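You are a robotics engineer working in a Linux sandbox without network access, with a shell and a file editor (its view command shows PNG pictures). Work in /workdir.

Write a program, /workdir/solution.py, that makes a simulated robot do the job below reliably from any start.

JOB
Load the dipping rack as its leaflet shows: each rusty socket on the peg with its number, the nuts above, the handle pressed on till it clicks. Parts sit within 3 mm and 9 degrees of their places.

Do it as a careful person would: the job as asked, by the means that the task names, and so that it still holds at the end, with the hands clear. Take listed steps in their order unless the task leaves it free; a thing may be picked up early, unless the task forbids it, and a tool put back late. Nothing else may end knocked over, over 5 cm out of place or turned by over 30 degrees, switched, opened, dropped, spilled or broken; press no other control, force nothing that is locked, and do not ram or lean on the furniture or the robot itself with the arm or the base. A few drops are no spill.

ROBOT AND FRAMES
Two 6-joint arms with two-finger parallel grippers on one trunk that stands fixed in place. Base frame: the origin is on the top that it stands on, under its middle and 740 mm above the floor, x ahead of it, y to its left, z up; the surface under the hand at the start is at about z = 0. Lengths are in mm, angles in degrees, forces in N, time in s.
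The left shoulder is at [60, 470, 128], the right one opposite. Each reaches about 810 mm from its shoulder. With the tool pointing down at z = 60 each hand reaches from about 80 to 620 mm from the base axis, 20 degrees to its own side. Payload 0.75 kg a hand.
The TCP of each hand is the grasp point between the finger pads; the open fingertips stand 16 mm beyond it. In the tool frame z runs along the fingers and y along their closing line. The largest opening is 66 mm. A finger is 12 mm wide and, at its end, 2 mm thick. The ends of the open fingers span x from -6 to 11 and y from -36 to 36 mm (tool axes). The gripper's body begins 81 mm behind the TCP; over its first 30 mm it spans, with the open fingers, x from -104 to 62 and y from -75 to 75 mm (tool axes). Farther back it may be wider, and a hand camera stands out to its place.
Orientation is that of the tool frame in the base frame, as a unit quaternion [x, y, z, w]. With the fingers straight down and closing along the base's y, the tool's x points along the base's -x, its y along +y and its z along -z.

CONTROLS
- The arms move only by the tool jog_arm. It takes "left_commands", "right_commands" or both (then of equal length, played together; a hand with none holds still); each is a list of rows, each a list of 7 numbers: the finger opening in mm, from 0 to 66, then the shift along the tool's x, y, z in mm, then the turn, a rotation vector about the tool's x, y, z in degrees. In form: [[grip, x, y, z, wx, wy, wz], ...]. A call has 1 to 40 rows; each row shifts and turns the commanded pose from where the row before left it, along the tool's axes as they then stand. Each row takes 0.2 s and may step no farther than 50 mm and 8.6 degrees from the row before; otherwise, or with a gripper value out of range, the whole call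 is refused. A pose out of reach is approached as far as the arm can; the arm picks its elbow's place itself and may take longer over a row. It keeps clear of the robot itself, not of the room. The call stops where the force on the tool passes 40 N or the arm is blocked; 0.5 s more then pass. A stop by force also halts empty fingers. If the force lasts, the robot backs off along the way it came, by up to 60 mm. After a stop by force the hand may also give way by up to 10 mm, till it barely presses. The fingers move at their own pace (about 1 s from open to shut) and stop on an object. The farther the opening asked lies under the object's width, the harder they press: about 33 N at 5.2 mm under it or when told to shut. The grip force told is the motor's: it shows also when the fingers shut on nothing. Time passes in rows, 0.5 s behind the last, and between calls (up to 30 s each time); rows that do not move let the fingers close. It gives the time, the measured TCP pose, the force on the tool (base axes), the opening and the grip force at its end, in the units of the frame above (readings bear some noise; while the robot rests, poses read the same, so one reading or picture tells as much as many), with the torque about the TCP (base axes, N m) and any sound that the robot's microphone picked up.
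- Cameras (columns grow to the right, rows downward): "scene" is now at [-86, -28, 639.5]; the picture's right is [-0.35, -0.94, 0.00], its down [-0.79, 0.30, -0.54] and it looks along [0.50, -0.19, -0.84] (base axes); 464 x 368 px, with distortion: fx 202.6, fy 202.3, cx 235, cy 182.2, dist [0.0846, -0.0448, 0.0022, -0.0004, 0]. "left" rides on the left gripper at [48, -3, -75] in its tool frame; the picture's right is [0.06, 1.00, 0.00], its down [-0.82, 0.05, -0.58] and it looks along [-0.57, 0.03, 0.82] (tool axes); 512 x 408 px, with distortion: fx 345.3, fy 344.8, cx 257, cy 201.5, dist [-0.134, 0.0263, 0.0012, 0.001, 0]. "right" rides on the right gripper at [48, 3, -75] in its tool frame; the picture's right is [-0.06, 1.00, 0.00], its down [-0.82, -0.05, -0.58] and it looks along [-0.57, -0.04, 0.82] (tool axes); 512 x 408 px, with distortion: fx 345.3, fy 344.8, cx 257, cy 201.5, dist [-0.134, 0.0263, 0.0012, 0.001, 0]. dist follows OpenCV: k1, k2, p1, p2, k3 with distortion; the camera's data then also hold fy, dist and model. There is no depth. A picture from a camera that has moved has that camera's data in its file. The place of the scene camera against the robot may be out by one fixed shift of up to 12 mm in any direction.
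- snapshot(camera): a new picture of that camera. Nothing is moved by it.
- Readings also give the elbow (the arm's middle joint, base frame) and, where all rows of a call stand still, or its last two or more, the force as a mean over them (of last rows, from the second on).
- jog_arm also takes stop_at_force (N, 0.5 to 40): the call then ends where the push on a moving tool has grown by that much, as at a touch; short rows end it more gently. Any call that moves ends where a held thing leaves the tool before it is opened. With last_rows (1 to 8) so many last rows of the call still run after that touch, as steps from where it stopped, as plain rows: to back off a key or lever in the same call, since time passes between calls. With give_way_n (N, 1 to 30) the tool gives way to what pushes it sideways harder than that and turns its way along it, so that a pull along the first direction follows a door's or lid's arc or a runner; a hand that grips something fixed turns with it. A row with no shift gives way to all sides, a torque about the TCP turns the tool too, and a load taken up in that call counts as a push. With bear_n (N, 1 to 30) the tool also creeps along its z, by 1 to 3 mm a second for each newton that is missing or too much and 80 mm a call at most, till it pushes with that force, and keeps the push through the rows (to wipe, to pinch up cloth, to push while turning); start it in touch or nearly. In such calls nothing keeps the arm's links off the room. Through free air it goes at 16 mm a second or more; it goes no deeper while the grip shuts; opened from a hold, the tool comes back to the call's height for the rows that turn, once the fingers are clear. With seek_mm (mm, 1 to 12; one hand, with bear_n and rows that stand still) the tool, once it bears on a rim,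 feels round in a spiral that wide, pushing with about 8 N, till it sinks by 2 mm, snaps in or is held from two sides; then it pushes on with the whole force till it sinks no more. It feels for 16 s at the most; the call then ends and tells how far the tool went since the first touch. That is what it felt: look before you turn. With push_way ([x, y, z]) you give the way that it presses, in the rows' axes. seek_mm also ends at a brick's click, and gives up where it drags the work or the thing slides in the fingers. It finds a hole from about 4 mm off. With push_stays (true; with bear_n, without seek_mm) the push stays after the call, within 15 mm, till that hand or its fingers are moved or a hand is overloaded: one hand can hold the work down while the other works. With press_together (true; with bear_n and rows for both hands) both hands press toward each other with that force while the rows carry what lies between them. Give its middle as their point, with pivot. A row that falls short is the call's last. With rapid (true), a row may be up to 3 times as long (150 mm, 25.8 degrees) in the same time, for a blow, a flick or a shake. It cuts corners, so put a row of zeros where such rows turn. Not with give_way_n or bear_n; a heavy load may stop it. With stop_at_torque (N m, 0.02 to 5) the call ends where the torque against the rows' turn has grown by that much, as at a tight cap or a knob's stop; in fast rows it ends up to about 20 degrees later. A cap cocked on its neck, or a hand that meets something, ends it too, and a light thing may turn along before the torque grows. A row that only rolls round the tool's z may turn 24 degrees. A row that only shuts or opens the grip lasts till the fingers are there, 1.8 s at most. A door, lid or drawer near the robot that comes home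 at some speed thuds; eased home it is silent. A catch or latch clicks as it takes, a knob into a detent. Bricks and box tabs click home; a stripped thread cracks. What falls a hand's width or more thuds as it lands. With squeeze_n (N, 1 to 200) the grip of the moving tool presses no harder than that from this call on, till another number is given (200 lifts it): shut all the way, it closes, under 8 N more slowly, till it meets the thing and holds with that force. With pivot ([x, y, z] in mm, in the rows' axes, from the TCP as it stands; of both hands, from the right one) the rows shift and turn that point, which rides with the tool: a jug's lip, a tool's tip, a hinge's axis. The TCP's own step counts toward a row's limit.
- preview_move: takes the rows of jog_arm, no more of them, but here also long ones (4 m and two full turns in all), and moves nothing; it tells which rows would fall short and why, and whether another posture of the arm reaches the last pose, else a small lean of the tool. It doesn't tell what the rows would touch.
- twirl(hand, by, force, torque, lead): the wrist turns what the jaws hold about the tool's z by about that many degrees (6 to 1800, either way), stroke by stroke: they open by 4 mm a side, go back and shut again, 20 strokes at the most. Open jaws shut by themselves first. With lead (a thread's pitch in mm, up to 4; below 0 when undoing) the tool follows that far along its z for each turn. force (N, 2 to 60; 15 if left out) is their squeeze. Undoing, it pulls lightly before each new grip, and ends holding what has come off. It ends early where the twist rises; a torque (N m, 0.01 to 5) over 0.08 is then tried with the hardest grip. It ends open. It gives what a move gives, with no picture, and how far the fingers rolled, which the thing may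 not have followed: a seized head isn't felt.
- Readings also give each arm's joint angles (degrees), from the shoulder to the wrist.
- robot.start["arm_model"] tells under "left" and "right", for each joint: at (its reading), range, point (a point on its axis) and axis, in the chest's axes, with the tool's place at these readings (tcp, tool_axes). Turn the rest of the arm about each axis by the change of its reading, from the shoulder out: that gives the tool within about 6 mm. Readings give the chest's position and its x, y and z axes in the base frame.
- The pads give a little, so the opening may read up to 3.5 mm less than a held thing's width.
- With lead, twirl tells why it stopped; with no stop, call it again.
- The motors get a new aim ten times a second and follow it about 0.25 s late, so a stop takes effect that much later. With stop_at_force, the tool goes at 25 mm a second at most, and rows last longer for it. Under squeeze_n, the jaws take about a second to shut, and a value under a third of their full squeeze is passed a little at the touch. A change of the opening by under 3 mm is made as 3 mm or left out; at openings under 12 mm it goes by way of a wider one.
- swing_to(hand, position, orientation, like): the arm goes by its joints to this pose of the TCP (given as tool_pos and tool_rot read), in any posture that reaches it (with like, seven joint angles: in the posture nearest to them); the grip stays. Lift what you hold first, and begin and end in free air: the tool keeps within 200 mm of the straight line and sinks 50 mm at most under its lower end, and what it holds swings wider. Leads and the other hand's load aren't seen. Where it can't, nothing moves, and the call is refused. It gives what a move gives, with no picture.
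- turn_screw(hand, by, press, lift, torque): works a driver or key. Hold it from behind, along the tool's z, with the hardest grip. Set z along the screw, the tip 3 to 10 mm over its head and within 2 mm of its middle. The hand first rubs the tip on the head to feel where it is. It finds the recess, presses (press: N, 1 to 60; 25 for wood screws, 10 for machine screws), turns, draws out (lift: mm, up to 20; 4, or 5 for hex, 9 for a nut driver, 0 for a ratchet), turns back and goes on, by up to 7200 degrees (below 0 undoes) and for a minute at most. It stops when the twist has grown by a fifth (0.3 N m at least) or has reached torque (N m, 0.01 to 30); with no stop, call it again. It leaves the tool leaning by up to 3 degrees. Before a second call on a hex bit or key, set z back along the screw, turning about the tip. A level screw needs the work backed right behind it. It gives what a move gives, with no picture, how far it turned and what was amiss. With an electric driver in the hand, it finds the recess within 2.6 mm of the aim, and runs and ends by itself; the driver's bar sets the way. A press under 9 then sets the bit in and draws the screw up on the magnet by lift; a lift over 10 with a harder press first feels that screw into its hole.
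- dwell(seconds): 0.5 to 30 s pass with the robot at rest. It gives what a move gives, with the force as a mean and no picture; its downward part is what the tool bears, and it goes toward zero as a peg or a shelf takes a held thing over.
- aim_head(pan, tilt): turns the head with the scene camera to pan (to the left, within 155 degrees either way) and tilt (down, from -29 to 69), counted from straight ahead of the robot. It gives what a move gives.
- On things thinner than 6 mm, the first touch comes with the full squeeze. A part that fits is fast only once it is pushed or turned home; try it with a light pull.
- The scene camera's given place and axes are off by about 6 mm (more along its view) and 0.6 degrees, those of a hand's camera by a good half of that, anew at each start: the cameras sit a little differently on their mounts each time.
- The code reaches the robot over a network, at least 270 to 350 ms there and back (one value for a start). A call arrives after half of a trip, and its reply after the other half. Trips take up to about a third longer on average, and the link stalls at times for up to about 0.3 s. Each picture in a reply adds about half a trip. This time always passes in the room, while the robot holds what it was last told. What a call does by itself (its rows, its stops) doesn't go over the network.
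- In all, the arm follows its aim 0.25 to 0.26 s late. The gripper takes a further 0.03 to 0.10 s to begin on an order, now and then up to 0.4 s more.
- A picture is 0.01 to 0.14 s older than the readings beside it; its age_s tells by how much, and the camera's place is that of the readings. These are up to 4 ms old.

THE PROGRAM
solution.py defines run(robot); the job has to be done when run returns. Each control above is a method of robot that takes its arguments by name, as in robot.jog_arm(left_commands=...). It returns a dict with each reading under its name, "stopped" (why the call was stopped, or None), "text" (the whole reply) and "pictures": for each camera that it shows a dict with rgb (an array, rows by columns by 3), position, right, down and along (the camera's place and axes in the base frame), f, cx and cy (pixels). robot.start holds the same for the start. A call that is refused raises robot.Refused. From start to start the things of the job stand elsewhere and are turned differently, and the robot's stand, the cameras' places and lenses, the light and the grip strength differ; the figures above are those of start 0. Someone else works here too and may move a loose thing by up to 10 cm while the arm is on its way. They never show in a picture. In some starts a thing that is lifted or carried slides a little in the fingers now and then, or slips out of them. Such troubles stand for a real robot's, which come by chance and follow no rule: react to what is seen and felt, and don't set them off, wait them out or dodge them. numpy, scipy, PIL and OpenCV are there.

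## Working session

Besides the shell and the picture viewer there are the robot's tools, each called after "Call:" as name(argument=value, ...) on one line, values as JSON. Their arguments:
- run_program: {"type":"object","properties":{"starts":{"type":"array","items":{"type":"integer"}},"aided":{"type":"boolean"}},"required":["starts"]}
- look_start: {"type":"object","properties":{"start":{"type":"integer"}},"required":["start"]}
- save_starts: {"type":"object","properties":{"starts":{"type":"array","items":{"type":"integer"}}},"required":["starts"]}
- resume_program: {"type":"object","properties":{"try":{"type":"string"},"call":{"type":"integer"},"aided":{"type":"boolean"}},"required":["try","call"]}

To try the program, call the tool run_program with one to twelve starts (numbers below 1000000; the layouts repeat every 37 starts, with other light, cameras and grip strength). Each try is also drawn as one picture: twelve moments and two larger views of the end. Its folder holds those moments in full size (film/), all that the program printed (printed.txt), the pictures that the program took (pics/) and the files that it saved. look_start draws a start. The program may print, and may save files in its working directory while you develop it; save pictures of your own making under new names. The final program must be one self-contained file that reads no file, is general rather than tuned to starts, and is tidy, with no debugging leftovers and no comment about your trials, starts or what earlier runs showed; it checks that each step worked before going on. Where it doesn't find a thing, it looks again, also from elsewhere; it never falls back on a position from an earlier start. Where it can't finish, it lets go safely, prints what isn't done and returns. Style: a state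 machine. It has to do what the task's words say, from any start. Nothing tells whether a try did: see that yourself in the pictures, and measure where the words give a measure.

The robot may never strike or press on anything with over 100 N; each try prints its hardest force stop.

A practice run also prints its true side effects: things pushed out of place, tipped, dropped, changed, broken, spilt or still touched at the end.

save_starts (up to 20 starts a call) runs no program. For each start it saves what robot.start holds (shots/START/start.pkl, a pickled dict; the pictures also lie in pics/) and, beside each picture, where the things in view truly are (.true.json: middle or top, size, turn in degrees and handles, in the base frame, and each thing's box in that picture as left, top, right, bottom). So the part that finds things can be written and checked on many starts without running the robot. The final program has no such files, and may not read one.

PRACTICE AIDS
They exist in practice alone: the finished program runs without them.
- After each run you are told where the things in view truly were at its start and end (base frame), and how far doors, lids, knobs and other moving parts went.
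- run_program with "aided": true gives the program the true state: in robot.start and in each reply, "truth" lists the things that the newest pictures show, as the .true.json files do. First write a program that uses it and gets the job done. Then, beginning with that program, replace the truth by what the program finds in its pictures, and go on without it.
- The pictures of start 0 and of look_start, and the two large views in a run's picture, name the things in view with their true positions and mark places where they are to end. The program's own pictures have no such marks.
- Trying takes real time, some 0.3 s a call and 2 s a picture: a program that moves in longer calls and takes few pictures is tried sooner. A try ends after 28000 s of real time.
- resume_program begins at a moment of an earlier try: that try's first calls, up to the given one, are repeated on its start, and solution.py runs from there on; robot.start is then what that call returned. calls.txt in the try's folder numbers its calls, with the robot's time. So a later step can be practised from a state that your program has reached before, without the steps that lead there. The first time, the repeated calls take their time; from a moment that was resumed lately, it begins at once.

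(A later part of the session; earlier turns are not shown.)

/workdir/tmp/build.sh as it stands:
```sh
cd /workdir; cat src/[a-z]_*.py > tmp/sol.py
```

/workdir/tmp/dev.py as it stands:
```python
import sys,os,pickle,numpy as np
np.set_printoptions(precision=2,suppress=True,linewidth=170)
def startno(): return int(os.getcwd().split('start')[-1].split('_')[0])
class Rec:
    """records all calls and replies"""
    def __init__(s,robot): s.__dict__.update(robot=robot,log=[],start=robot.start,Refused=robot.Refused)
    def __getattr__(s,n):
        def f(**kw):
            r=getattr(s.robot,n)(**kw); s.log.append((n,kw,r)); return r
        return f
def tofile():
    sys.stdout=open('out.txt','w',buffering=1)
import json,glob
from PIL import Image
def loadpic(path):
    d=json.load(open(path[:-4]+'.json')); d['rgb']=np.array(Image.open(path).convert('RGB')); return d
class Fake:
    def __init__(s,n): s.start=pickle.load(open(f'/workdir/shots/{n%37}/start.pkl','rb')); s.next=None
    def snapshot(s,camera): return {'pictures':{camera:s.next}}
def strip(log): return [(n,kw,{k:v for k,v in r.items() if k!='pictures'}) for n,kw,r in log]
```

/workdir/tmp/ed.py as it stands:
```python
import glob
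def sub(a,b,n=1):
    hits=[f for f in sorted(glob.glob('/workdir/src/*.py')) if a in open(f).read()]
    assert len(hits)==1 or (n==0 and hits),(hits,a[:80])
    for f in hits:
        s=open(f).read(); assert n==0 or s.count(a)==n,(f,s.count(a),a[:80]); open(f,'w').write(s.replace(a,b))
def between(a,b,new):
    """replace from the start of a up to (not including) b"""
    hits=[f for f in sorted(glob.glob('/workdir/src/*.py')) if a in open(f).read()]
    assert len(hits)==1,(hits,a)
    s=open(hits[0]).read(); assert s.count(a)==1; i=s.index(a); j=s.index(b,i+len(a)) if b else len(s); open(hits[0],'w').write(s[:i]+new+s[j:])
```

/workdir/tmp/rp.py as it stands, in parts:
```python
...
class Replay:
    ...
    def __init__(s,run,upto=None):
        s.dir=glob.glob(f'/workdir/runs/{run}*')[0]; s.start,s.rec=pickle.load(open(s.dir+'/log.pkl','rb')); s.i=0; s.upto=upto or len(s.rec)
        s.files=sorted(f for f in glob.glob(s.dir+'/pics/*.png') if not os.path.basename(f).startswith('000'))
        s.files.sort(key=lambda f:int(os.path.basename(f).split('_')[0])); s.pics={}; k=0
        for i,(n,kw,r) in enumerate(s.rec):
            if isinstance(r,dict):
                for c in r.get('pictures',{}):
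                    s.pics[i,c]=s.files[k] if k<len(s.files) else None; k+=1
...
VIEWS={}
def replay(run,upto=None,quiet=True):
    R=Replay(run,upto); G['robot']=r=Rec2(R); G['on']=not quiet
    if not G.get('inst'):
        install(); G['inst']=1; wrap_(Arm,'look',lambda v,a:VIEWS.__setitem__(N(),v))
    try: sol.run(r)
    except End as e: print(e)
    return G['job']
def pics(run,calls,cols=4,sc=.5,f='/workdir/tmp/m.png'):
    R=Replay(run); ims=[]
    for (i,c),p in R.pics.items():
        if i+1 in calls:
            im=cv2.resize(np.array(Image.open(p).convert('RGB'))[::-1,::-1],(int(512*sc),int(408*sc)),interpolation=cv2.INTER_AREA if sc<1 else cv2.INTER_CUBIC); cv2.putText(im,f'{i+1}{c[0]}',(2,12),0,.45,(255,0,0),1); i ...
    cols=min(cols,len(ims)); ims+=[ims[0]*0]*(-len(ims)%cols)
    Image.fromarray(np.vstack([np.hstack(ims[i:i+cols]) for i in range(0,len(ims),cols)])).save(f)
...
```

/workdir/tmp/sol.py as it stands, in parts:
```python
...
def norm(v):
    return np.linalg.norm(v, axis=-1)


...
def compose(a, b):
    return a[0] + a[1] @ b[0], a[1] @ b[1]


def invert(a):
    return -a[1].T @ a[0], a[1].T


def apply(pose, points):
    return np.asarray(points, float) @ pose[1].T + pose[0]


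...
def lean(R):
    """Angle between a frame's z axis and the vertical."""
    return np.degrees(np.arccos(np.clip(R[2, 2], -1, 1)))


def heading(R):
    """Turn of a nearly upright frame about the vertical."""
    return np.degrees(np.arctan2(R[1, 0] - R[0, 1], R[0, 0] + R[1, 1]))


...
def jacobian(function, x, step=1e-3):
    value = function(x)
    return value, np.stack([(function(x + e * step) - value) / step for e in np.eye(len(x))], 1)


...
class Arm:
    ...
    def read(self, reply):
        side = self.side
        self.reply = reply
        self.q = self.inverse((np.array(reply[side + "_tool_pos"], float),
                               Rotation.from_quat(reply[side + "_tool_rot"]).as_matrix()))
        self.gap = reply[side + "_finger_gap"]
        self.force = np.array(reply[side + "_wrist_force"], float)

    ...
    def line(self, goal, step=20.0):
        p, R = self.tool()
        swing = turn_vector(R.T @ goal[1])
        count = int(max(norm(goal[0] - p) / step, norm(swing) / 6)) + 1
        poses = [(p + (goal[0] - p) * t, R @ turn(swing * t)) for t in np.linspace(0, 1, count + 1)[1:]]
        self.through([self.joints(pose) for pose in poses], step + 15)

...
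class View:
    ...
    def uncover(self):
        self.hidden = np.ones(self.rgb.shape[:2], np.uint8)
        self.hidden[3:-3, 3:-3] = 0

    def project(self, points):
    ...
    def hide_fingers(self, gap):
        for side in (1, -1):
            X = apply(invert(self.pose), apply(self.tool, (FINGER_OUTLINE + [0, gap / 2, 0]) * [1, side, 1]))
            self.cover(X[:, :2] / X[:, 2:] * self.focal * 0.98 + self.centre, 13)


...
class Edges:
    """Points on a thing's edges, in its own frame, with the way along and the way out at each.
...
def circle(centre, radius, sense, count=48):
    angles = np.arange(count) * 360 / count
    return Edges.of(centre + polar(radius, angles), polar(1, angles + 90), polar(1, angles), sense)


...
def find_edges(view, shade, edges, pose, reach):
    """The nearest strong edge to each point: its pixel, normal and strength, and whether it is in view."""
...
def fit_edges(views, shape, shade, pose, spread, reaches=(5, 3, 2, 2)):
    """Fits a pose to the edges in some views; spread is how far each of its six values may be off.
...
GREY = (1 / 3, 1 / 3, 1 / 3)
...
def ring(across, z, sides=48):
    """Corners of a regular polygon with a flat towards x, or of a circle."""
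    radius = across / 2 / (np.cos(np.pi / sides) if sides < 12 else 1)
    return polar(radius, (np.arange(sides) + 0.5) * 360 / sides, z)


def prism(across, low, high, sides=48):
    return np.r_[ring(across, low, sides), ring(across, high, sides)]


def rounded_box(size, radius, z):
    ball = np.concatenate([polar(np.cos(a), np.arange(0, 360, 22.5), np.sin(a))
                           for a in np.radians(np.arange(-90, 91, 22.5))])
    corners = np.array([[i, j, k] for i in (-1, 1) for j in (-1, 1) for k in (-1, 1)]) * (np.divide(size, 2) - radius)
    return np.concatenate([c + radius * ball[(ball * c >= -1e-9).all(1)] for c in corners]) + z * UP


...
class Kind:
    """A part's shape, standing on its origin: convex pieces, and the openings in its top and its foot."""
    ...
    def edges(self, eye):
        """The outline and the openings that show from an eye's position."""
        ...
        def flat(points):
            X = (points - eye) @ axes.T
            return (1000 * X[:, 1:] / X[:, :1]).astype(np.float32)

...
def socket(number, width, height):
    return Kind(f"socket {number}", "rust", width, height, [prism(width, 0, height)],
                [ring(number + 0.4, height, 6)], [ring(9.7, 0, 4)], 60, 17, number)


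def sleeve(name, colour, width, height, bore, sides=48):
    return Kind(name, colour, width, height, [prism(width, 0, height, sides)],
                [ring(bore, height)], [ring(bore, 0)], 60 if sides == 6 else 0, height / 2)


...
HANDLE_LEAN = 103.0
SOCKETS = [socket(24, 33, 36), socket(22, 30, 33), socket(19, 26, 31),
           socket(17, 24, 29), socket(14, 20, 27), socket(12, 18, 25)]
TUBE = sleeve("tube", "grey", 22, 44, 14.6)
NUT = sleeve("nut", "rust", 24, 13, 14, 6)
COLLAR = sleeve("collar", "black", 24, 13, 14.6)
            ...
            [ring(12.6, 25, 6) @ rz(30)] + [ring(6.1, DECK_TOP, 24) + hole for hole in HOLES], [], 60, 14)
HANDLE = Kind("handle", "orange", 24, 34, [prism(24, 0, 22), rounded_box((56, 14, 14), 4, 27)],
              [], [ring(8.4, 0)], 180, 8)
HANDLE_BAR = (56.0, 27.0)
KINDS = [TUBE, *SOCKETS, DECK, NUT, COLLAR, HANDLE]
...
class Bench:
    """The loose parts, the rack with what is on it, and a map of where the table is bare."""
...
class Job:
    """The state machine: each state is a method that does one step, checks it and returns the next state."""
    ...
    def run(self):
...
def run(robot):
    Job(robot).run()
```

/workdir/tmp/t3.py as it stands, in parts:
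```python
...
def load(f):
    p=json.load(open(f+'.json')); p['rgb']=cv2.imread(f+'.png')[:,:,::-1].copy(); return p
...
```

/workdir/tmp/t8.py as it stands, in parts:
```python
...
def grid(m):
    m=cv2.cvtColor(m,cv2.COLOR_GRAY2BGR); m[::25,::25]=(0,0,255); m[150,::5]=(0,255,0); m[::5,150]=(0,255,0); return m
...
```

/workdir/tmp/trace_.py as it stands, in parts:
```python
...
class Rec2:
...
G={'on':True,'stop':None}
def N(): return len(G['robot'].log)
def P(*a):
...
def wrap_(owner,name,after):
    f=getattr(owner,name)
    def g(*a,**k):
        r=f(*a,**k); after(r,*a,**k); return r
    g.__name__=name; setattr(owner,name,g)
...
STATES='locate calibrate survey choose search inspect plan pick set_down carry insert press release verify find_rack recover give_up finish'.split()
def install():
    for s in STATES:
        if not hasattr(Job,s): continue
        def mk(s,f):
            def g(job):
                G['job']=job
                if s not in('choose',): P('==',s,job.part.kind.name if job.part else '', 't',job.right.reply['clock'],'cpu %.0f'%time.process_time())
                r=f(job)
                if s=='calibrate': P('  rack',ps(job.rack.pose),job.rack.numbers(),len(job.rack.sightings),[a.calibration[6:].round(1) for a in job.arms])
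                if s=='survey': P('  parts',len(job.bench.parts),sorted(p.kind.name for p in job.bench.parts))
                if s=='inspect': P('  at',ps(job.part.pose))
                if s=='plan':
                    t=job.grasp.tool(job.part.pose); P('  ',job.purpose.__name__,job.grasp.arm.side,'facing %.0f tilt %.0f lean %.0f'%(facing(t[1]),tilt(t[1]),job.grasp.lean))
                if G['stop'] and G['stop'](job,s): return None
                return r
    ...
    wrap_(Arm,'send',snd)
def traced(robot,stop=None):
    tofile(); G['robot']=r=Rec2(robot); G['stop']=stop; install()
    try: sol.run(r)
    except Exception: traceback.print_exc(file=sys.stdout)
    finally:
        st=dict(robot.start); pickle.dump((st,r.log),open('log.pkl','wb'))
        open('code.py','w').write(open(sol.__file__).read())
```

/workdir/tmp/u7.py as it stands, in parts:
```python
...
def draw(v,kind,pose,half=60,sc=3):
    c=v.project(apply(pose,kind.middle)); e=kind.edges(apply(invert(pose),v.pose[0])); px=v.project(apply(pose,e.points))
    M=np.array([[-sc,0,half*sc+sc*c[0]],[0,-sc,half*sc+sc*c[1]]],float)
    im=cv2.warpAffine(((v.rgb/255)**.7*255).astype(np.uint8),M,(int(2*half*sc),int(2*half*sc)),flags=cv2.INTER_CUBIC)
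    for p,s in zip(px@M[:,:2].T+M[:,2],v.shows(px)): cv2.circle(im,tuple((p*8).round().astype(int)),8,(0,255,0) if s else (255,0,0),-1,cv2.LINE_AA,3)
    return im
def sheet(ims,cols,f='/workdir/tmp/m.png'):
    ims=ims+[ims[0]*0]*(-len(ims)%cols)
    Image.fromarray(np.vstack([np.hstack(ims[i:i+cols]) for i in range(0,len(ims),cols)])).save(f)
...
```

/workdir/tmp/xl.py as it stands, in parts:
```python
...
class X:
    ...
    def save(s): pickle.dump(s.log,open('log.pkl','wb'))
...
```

```bash
cd /workdir/tmp; python - <<'EOF'
from rp import *
np.set_printoptions(precision=2,suppress=True,linewidth=200,sign=' ',floatmode='fixed')
D=pickle.load(open('sends014.pkl','rb')); R=Replay('014')
E=[]
for n,s,k,q0,a0,q,a,F,p in D:
    r=R.rec[n-1][2]; j=np.delete(r[s+'_joint angles'],2)
    if s=='right': E.append(j-q)
    if 224<=n<=250: print(n,'aim',a[:5],'read',j[:5],'ik-read',(q-j)[:5],'lag',(a-j)[:5])
E=np.array(E); print(E.mean(0),E.std(0))
print(R.rec[227][2]['text'])
EOF
```

```text
224 aim [  32.66   10.53  110.35   17.10   55.44] read [  32.70   12.30  109.70   16.40   55.60] ik-read [-0.02 -0.12  0.11  0.13 -0.04] lag [-0.04 -1.77  0.65  0.70 -0.16]
225 aim [  32.63   12.90  110.35   17.10   55.46] read [  32.60   13.00  109.90   16.40   55.30] ik-read [ 0.00 -0.05  0.10  0.05  0.01] lag [ 0.03 -0.10  0.45  0.70  0.16]
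226 aim [  32.82   12.90  109.50   17.10   55.75] read [  32.60   13.00  109.80   16.40   55.30] ik-read [ 0.00  0.01  0.04  0.03  0.11] lag [ 0.22 -0.10 -0.30  0.70  0.45]
227 aim [  32.92   12.90  109.50   17.10   55.83] read [  32.60   13.00  109.80   16.40   55.30] ik-read [ 0.03 -0.00  0.05  0.11  0.03] lag [ 0.32 -0.10 -0.30  0.70  0.53]
228 aim [  32.96   12.90  109.50   17.10   55.99] read [  32.90   13.10  109.50   16.30   55.70] ik-read [-0.04  0.01  0.13  0.14 -0.01] lag [ 0.06 -0.20  0.00  0.80  0.29]
229 aim [  32.87   13.13  109.74   17.20   55.58] read [  32.90   13.30  109.50   16.30   55.70] ik-read [ 0.01 -0.03  0.11  0.01  0.02] lag [-0.03 -0.17  0.24  0.90 -0.12]
230 aim [  32.79   13.38  109.92   17.29   55.18] read [  32.90   13.50  109.50   16.40   55.30] ik-read [ 0.01 -0.10  0.21  0.09 -0.13] lag [-0.11 -0.12  0.42  0.89 -0.12]
231 aim [  32.68   10.57  108.85   17.04   57.25] read [  32.70   11.90  109.10   16.40   57.10] ik-read [ 0.03 -0.10  0.16  0.09 -0.07] lag [-0.02 -1.33 -0.25  0.64  0.15]
233 aim [  32.66   12.20  108.84   16.77   56.62] read [  32.70   12.00  108.90   16.40   56.60] ik-read [-0.08 -0.04  0.08  0.13  0.02] lag [-0.04  0.20 -0.06  0.37  0.02]
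234 aim [  32.67   12.79  110.15   16.77   56.11] read [  32.70   12.80  109.60   16.10   56.00] ik-read [ 0.01 -0.06  0.20 -0.05 -0.01] lag [-0.03 -0.01  0.55  0.67  0.11]
235 aim [  32.68   12.99  110.15   17.21   55.71] read [  32.60   13.10  109.70   16.60   55.60] ik-read [ 0.06 -0.05  0.19  0.11 -0.03] lag [ 0.08 -0.11  0.45  0.61  0.11]
236 aim [  32.38   12.99  110.15   17.59   55.71] read [  32.30   13.20  109.80   16.70   55.60] ik-read [ 0.00 -0.04  0.07  0.15 -0.01] lag [ 0.08 -0.21  0.35  0.89  0.11]
237 aim [  32.66   11.65  110.15   17.01   55.71] read [  32.40   13.10  109.80   16.50   55.50] ik-read [-0.02 -0.05  0.09  0.10  0.02] lag [ 0.26 -1.45  0.35  0.51  0.21]
238 aim [  32.93   11.65  110.15   17.01   55.55] read [  32.70   13.10  109.80   16.40   55.40] ik-read [ 0.06 -0.15  0.15  0.05 -0.10] lag [ 0.23 -1.45  0.35  0.61  0.15]
239 aim [  32.91   11.90  110.34   17.11   55.13] read [  32.70   13.00  110.10   16.40   54.90] ik-read [ 0.04 -0.03  0.06  0.05  0.01] lag [ 0.21 -1.10  0.24  0.71  0.23]
240 aim [  32.91   12.15  110.53   17.20   54.71] read [  32.80   13.00  110.10   16.40   54.60] ik-read [ 0.03 -0.03  0.09  0.02  0.12] lag [ 0.11 -0.85  0.43  0.80  0.11]
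241 aim [  32.79   10.80  108.80   16.62   57.13] read [  32.80   12.30  108.80   16.10   57.10] ik-read [-0.03 -0.04  0.07  0.12 -0.02] lag [-0.01 -1.50  0.00  0.52  0.03]
243 aim [  32.60   12.44  108.82   16.60   57.19] read [  32.60   12.50  108.70   16.10   57.10] ik-read [ 0.04 -0.04  0.12  0.07 -0.03] lag [ 0.00 -0.06  0.12  0.50  0.09]
244 aim [  32.59   12.82  109.48   16.60   56.47] read [  32.60   12.70  109.10   16.10   56.40] ik-read [ 0.03 -0.14  0.28  0.05 -0.24] lag [-0.01  0.12  0.38  0.50  0.07]
245 aim [  32.84   13.46  109.48   16.60   56.07] read [  32.60   13.50  109.20   16.00   56.30] ik-read [-0.01 -0.16  0.21  0.16 -0.17] lag [ 0.24 -0.04  0.28  0.60 -0.23]
246 aim [  32.93   11.71  109.48   16.60   55.64] read [  32.80   13.20  109.20   15.70   55.90] ik-read [ 0.06 -0.09  0.08  0.06 -0.03] lag [ 0.13 -1.49  0.28  0.90 -0.26]
247 aim [  32.91   11.95  109.69   16.69   55.22] read [  32.80   13.10  109.20   15.80   55.50] ik-read [ 0.06 -0.07  0.16  0.03 -0.11] lag [ 0.11 -1.15  0.49  0.89 -0.28]
248 aim [  32.54   11.05  108.78   16.92   57.07] read [  32.40   12.30  109.10   16.30   56.80] ik-read [-0.02  0.00  0.09  0.11  0.05] lag [ 0.14 -1.25 -0.32  0.62  0.27]
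250 aim [  32.95   12.48  108.64   16.63   56.59] read [  32.40   12.30  108.90   16.20   56.80] ik-read [ 0.03 -0.07  0.12  0.09 -0.05] lag [ 0.55  0.18 -0.26  0.43 -0.21]
[-0.03  0.09 -0.13 -0.01  0.06 -0.07] [ 0.04  0.05  0.06  0.07  0.08  0.08]
clock: 362.3
left_tool_pos: [303.8, 381.9, 219.0]
left_tool_rot: [0.163, 0.986, 0.009, 0.015]
left_wrist_force: [-0.3, 0.8, -0.5]
left_torque: [-0.03, -0.04, -0.01]
left_finger_gap: 66.1
left_grip_force: 0.1
left_joint angles: [21.0, -19.8, 0.0, 112.1, -1.4, 86.3, 2.2]
left_elbow: [17.1, 486.0, 430.1]
right_tool_pos: [360.8, -220.4, 50.5]
right_tool_rot: [0.848, -0.517, -0.096, -0.072]
right_wrist_force: [-3.5, -2.7, -0.4]
right_torque: [0.12, -0.09, -0.05]
right_finger_gap: 29.0
right_grip_force: 31.4
right_joint angles: [32.9, 13.1, 0.0, 109.5, 16.3, 55.7, -93.4]
right_elbow: [166.1, -402.1, 407.1]
right joints allow a turn about the tool's z of: [260.0, -80.0]
chest position: [0.2, -0.1, 128.1]
chest axes: [[1.0, 0.0, 0.0], [0.0, 1.0, 0.0], [0.0, 0.0, 1.0]]
head pan, tilt: [-17.7, 59.1]
```

```bash
cd /workdir/tmp; python - <<'EOF'
from rp import *
import matplotlib; matplotlib.use('Agg'); import matplotlib.pyplot as plt
D=pickle.load(open('sends014.pkl','rb'))
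X=np.array([(a-q0,q-q0,a-a0) for n,s,k,q0,a0,q,a,F,p in D if s=='right' and k<=3 and F[2]<5 and abs(a-a0).max()>0])
fig,ax=plt.subplots(2,3,figsize=(13,7))
for j in range(6):
    A=ax.flat[j]; A.scatter(X[:,0,j],X[:,1,j],s=6,c=np.where(abs(X[:,2,j])<1e-6,'r','b')); L=1.0 if j==0 else 2; A.set_xlim(-L,L); A.set_ylim(-L,L); A.grid(); A.plot([-L,L],[-L,L],'k',lw=.5); A.set_title(f'q{j+1}')
plt.tight_layout(); plt.savefig('m.png',dpi=75)
EOF
```

```text
Traceback (most recent call last):
  File "<stdin>", line 2, in <module>
ModuleNotFoundError: No module named 'matplotlib'
```

View /workdir/tmp/m.png

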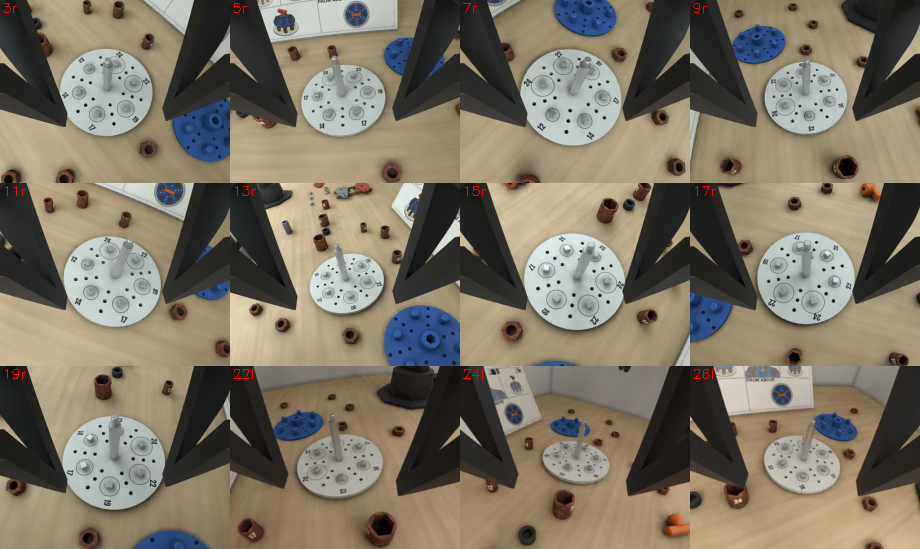

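```bash
cd /workdir/tmp; python - <<'EOF'
from rp import *
D=pickle.load(open('sends014.pkl','rb'))
X=np.array([(a-q0,q-q0,a-a0) for n,s,k,q0,a0,q,a,F,p in D if s=='right' and k<=3 and F[2]<5 and abs(a-a0).max()>0])
ims=[]
for j in range(6):
    L=1.0 if j==0 else 2; im=np.full((340,340,3),255,np.uint8); t=lambda x,y:(int(170+x/L*170),int(170-y/L*170))
    for g in np.arange(-2,2.1,.5): cv2.line(im,t(g,-L),t(g,L),(220,)*3); cv2.line(im,t(-L,g),t(L,g),(220,)*3)
    cv2.line(im,t(-L,-L),t(L,L),(150,)*3); cv2.line(im,t(0,-L),t(0,L),(90,)*3); cv2.line(im,t(-L,0),t(L,0),(90,)*3)
    for x,y,d in X[:,:,j]: cv2.circle(im,t(x,y),1,(255,0,0) if abs(d)<1e-6 else (0,0,255),-1)
    cv2.putText(im,f'q{j+1}',(5,15),0,.5,(0,0,0)); ims.append(im)
Image.fromarray(np.vstack([np.hstack(ims[:3]),np.hstack(ims[3:])])).save('m.png')
EOF
```

```text
(no output)
```

View /workdir/tmp/m.png

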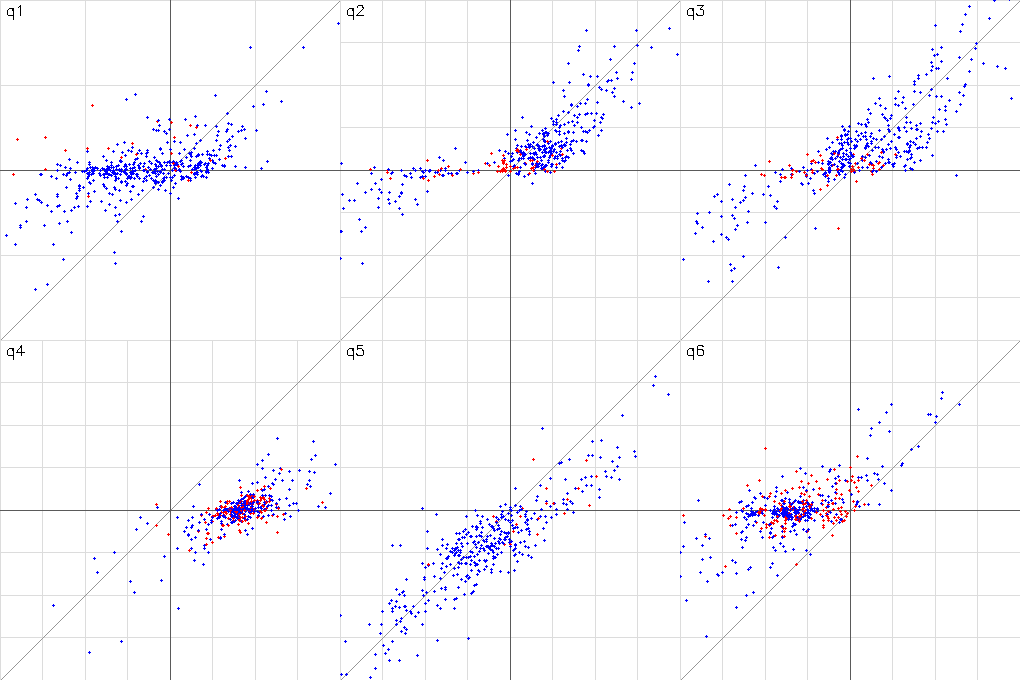

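```bash
cd /workdir/tmp; python - <<'EOF'
s=open('trace_.py').read()
s=s.replace("def install():","""class Pk(pickle.Pickler):
    def persistent_id(s,o):
        if isinstance(o,Kind): return o.name
        if o is G['robot']: return 'robot'
class Up(pickle.Unpickler):
    def persistent_load(s,n): return G['robot'] if n=='robot' else {k.name:k for k in KINDS}[n]
def dump(job):
    d=G.get('dumpdir','.'); os.makedirs(d+'/st',exist_ok=True)
    if G['on'] or 'dumpdir' in G: Pk(open(f'{d}/st/{N()}.pkl','wb')).dump({k:v for k,v in vars(job).items() if k!='purpose'})
def load(run,call):
    job=Job.__new__(Job); job.purpose=None
    vars(job).update(Up(open(glob.glob(f'/workdir/runs/{run}*')[0]+f'/st/{call}.pkl','rb')).load())
    if G.get('fix'): G['fix'](job)
    return job
def resumed(run,call):
    job=load(run,call); job.locate=job.choose; job.run()
def install():""")
s=s.replace("G['job']=job\n","G['job']=job\n                if s=='choose' and not job.holding: dump(job)\n")
s=s.replace("def N(): return len(G['robot'].log)","def N(): return len(G['robot'].log)+(G['resume'][1] if G.get('resume') else 0)")
s=s.replace("def traced(robot,stop=None):\n    tofile();","def traced(robot,stop=None,resume=None,fix=None):\n    G['resume']=resume; G['fix']=fix; json.dump(resume,open('resume.json','w')); tofile();")
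s=s.replace("    try: sol.run(r)\n","    try: resumed(*resume) if resume else sol.run(r)\n")
open('trace_.py','w').write(s)
s=open('rp.py').read()
s=s.replace("s.upto=upto or len(s.rec)","s.resume=json.load(open(s.dir+'/resume.json')) if os.path.exists(s.dir+'/resume.json') else None; s.off=s.resume[1] if s.resume else 0; s.upto=upto-s.off if upto else len(s.rec)")
s=s.replace("G['on']=not quiet","G['on']=not quiet; G['resume']=R.resume")
s=s.replace("    try: sol.run(r)\n","    try: resumed(*R.resume) if R.resume else sol.run(r)\n")
s=s.replace("if i+1 in calls:","if i+1+R.off in calls:").replace("f'{i+1}{c[0]}'","f'{i+1+R.off}{c[0]}'")
s=s.replace("def pics(","""def replay_from(run,call,upto=None,quiet=True):
    \"\"\"starts from the state saved at that call\"\"\"
    R=Replay(run,upto); R.i=call-R.off; G['robot']=Rec2(R); G['on']=not quiet; G['resume']=(run,call)
    if not G.get('inst'):
        install(); G['inst']=1; wrap_(Arm,'look',lambda v,a:VIEWS.__setitem__(N(),v))
    try: resumed(run,call)
    except End as e: print(e)
    return G['job']
def pics(""")
open('rp.py','w').write(s)
s=open('trace_.py').read()
s=s.replace("    d=G.get('dumpdir','.'); os.makedirs(d+'/st',exist_ok=True)\n    if G['on'] or 'dumpdir' in G: Pk(","    d=G.get('dumpdir')\n    if d: os.makedirs(d+'/st',exist_ok=True); Pk(").replace("G['resume']=resume;","G['resume']=resume; G['dumpdir']='.';")
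open('trace_.py','w').write(s)
EOF
python - <<'EOF'
from rp import *
G['dumpdir']='/workdir/runs/014_start8'
H=[]
f=sol.fit_held
def fh(v,k,h):
    r=f(v,k,h); H.append((N(),'held',k.name,compose(v.tool,r.pose))); return r
sol.fit_held=fh
f2=Bench.enter
def en(b,v,k,fit):
    H.append((N(),'rest',k.name,fit.pose)); return f2(b,v,k,fit)
Bench.enter=en
j=replay('014',886)
for v in VIEWS.values(): v.rgb=v.rgb.astype(np.uint8)
pickle.dump((H,VIEWS),open('views014.pkl','wb'))
EOF
ls ../runs/014_start8/st
```

```text
Setback: the hand did not get down to the socket 22
Setback: the socket 14 is not where it was
Setback: the socket 12 does not go down
Setback: the right arm has no clear way
Setback: the right arm has no clear way
end at 886 jog_arm
119.pkl
189.pkl
205.pkl
274.pkl
338.pkl
369.pkl
373.pkl
377.pkl
412.pkl
500.pkl
543.pkl
601.pkl
65.pkl
652.pkl
702.pkl
743.pkl
790.pkl
834.pkl
871.pkl
```

```bash
cd /workdir/tmp; cat > v2.py <<'EOF'
from u7 import *
H,V=pickle.load(open('views014.pkl','rb')); K={k.name:k for k in KINDS}
for v in V.values(): v.rgb=v.rgb.astype(np.float32)
if __name__=='__main__':
  ims=[]
  for n,t,k,p in H:
    if t=='held' and n in (80,131,216,308,388,484,556,885): V[n].uncover(); ims.append(draw(V[n],K[k],p,120 if k=='handle' else 90,1.35 if k=='handle' else 1.8)); print(n,k)
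  print([(n,k) for n,t,k,p in H if t=='held' and k in('nut','collar','socket 17')][:9])
  sheet(ims,4)
EOF
python v2.py
```

```text
80 tube
131 socket 24
216 socket 22
308 socket 19
388 socket 14
484 socket 12
556 nut
885 handle
[(351, 'socket 17'), (353, 'socket 17'), (355, 'socket 17'), (554, 'nut'), (556, 'nut'), (558, 'nut'), (569, 'nut'), (579, 'nut'), (587, 'nut')]
```

View /workdir/tmp/m.png

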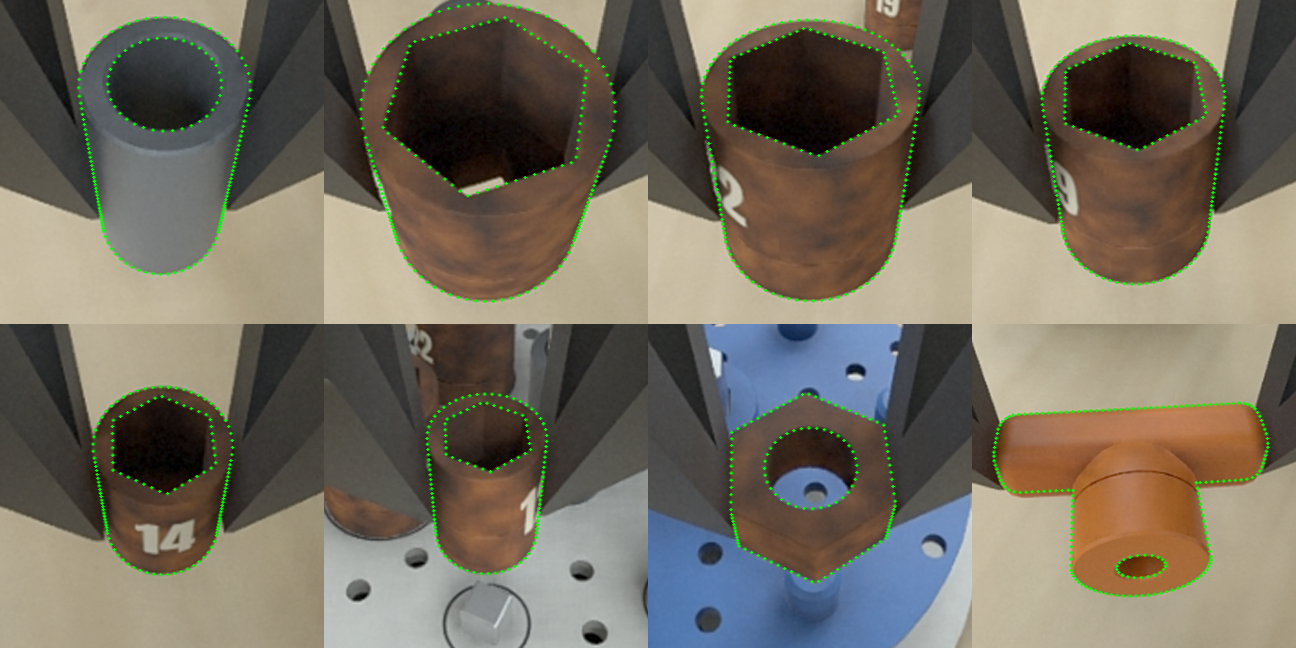

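```bash
cd /workdir/tmp; cat > v3.py <<'EOF'
from v2 import *
def dims(v,k,pose):
    pose=(pose[0]*[1,1,0],rz(heading(pose[1])))
    x=np.zeros(6)
    e=k.edges(apply(invert(pose),v.pose[0])); inner=(norm(e.points[:,:2])<k.width/2-.6)&(e.points[:,2]>k.height-.1)
    def pts(x):
        s=np.where(inner,1+x[5]/(k.number or 14),1+x[3]/k.width)[:,None]
        return np.c_[e.points[:,:2]*s,e.points[:,2]*(1+x[4]/k.height)]@rz(x[2]).T+[x[0],x[1],0]
    for reach in (4,3,2,2,2):
        e2=Edges(pts(x),e.along,e.out,e.sense); f,nm,st,sh=find_edges(v,GREY,e2,pose,reach); tr=np.clip((st-4)/20,0,1)
        for _ in range(3):
            m,J=jacobian(lambda x:((v.project(apply(pose,pts(x)))-f)*nm).sum(1),x); w=tr/(1+(m/(.3*reach))**2)
            x=x-np.linalg.solve(J.T@(J*w[:,None])+np.eye(6)*1e-2,J.T@(w*m))
    return x
R={}
for n,t,k,p in H:
    if t=='rest' and k not in('deck','handle') and n>65:
        v=V[n]; d=norm(p[0]-v.pose[0])
        if d<215: v.uncover(); v.hide_fingers(66); R.setdefault(k,[]).append(np.r_[d,dims(v,K[k],p)[3:],p[0][2]])
for k,r in R.items():
    r=np.array(r); print(k,len(r),'dw,dh,dopen,zfit',np.median(r,0)[1:],r.std(0)[1:],' near',np.median(r[r[:,0]<170],0)[1:])
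EOF
python v3.py
```

```text
tube 1 dw,dh,dopen,zfit [-0.13 -0.67  0.05 -0.6 ] [0. 0. 0. 0.]  near [-0.13 -0.67  0.05 -0.6 ]
socket 24 1 dw,dh,dopen,zfit [-0.17 -0.28 -0.12 -0.82] [0. 0. 0. 0.]  near [-0.17 -0.28 -0.12 -0.82]
collar 5 dw,dh,dopen,zfit [-0.08 -0.52  0.2  -0.84] [0.16 0.29 0.24 0.44]  near [ 0.14 -0.91  0.35 -0.66]
socket 22 3 dw,dh,dopen,zfit [-0.17 -0.42 -0.06 -1.02] [0.06 0.11 0.02 0.09]  near [-0.18 -0.37 -0.05 -0.95]
socket 19 4 dw,dh,dopen,zfit [ 0.25 -0.62 -0.11 -0.13] [0.15 0.42 0.07 0.28]  near [ 0.35 -0.94 -0.07 -0.06]
socket 17 2 dw,dh,dopen,zfit [-0.46 -0.61 -0.1  -2.12] [0.18 0.16 0.06 0.44]  near [-0.28 -0.77 -0.05 -1.68]
socket 14 4 dw,dh,dopen,zfit [ 0.35 -0.63 -0.11  0.06] [0.05 0.08 0.05 0.29]  near [ 0.38 -0.63 -0.03  0.58]
socket 12 3 dw,dh,dopen,zfit [-0.49 -0.49 -0.09 -2.3 ] [0.02 0.03 0.04 0.26]  near [-0.5  -0.51 -0.07 -2.31]
nut 15 dw,dh,dopen,zfit [-0.15 -0.41 -0.14 -1.17] [0.1  0.19 0.07 0.23]  near [-0.18 -0.31 -0.14 -1.22]
```

```bash
cd /workdir/tmp; python - <<'EOF'
from ed import *
between('SOCKETS = [','TUBE =','''SOCKETS = [socket(24, 32.9, 35.7), socket(22, 29.9, 32.6), socket(19, 26.3, 30.4),
           socket(17, 23.6, 28.4), socket(14, 20.4, 26.4), socket(12, 17.6, 24.5)]
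''')
sub('number + 0.4','number + 0.3')
sub('sleeve("nut", "rust", 24, 13, 14, 6)','sleeve("nut", "rust", 23.9, 12.7, 13.9, 6)')
sub('[prism(24, 0, 22), rounded_box((56, 14, 14), 4, 27)],','''
              [np.r_[prism(24, 0, 15), ring(16, 22)], rounded_box((56, 14, 14), 4, 27)],''')
sub('24, 34, \n','24, 34,\n')
sub('''4, 27)],
              [], [ring(8.4, 0)], 180, 8)''','''4, 27)], [], [ring(8.4, 0)], 180, 8)''')
EOF
bash build.sh; python - <<'EOF'
from v2 import *
ims=[]
for n,t,k,p in H:
    if k=='handle' and n>800:
        v=V[n]; v.uncover(); d=norm(p[0]-v.pose[0]); f=fit_edges([v],HANDLE.edges,GREY,p,(2,2,2,3,3,3)); print(n,t,d,f.match,f.pose[0],lean(f.pose[1])); ims.append(draw(v,HANDLE,f.pose,14000/d,200/(14000/d))[:399,:399])
sheet(ims[:3],3)
EOF
```

```text
873 rest 189.8663501962274 0.8770316292533497 [  93.46 -139.76   14.42] 103.35623311971092
875 rest 132.8319171340941 0.8302346137495114 [  93.37 -139.8    14.67] 104.18795321960218
885 held 83.97944731077126 0.799319851789667 [  92.82 -142.09   60.7 ] 103.73416330033501
```

View /workdir/tmp/m.png

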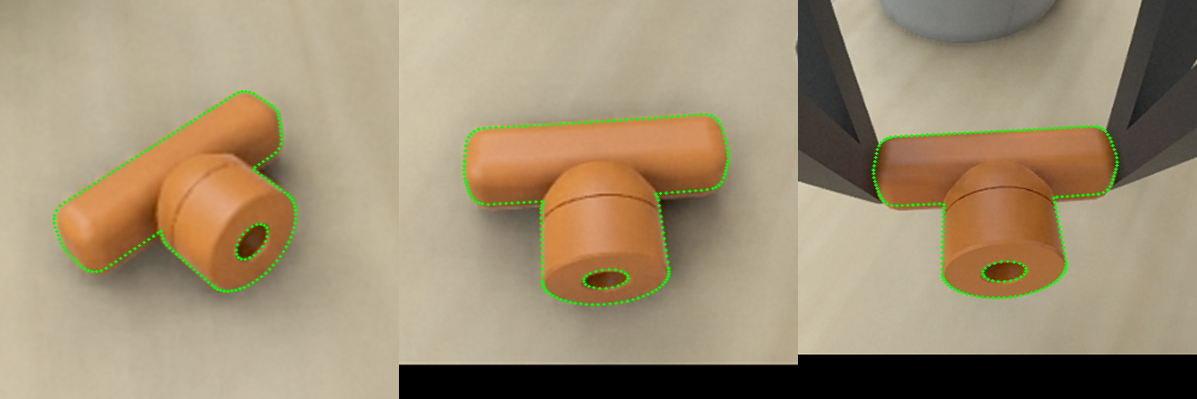

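```bash
cd /workdir/tmp; cat > v4.py <<'EOF'
from v2 import *
S=[(V[n],p) for n,t,k,p in H if k=='handle' and n>800]
for v,p in S: v.uncover()
def mk(x):
    L,W,Hh,r,z,sw,sh,cw=x
    return Kind('handle','orange',24,34,[np.r_[prism(sw,0,sh),ring(cw,22)],rounded_box((L,W,Hh),r,z)],[],[ring(8.4,0)],180,8)
def score(x):
    k=mk(x); return np.mean([fit_edges([v],k.edges,GREY,p,(2,2,2,3,3,3),(4,3,2,2)).match for v,p in S])
x=np.array([56,14,14,4,27,24,15,16.]); b=score(x); print(b)
for st in (1,.5,.5,.25):
    for i in range(8):
        for s in (1,-1):
            while True:
                y=x.copy(); y[i]+=s*st; c=score(y)
                if c>b+.001: x,b=y,c
                else: break
    print(x,b)
k=mk(x); sheet([draw(v,k,fit_edges([v],k.edges,GREY,p,(2,2,2,3,3,3),(4,3,2,2)).pose,14000/norm(p[0]-v.pose[0]),200/(14000/norm(p[0]-v.pose[0])))[:399,:399] for v,p in S],3)
EOF
python v4.py
```

```text
0.8356067041778488
[56. 16. 14.  4. 27. 24. 16. 16.] 0.900012313250258
[56.  16.  14.   4.  26.5 24.5 16.  16. ] 0.9119099439513788
[56.  16.  14.   4.  26.5 24.5 16.  16. ] 0.9119099439513788
[56.   16.   14.    4.   26.75 24.25 16.   16.  ] 0.9214256732733302
```

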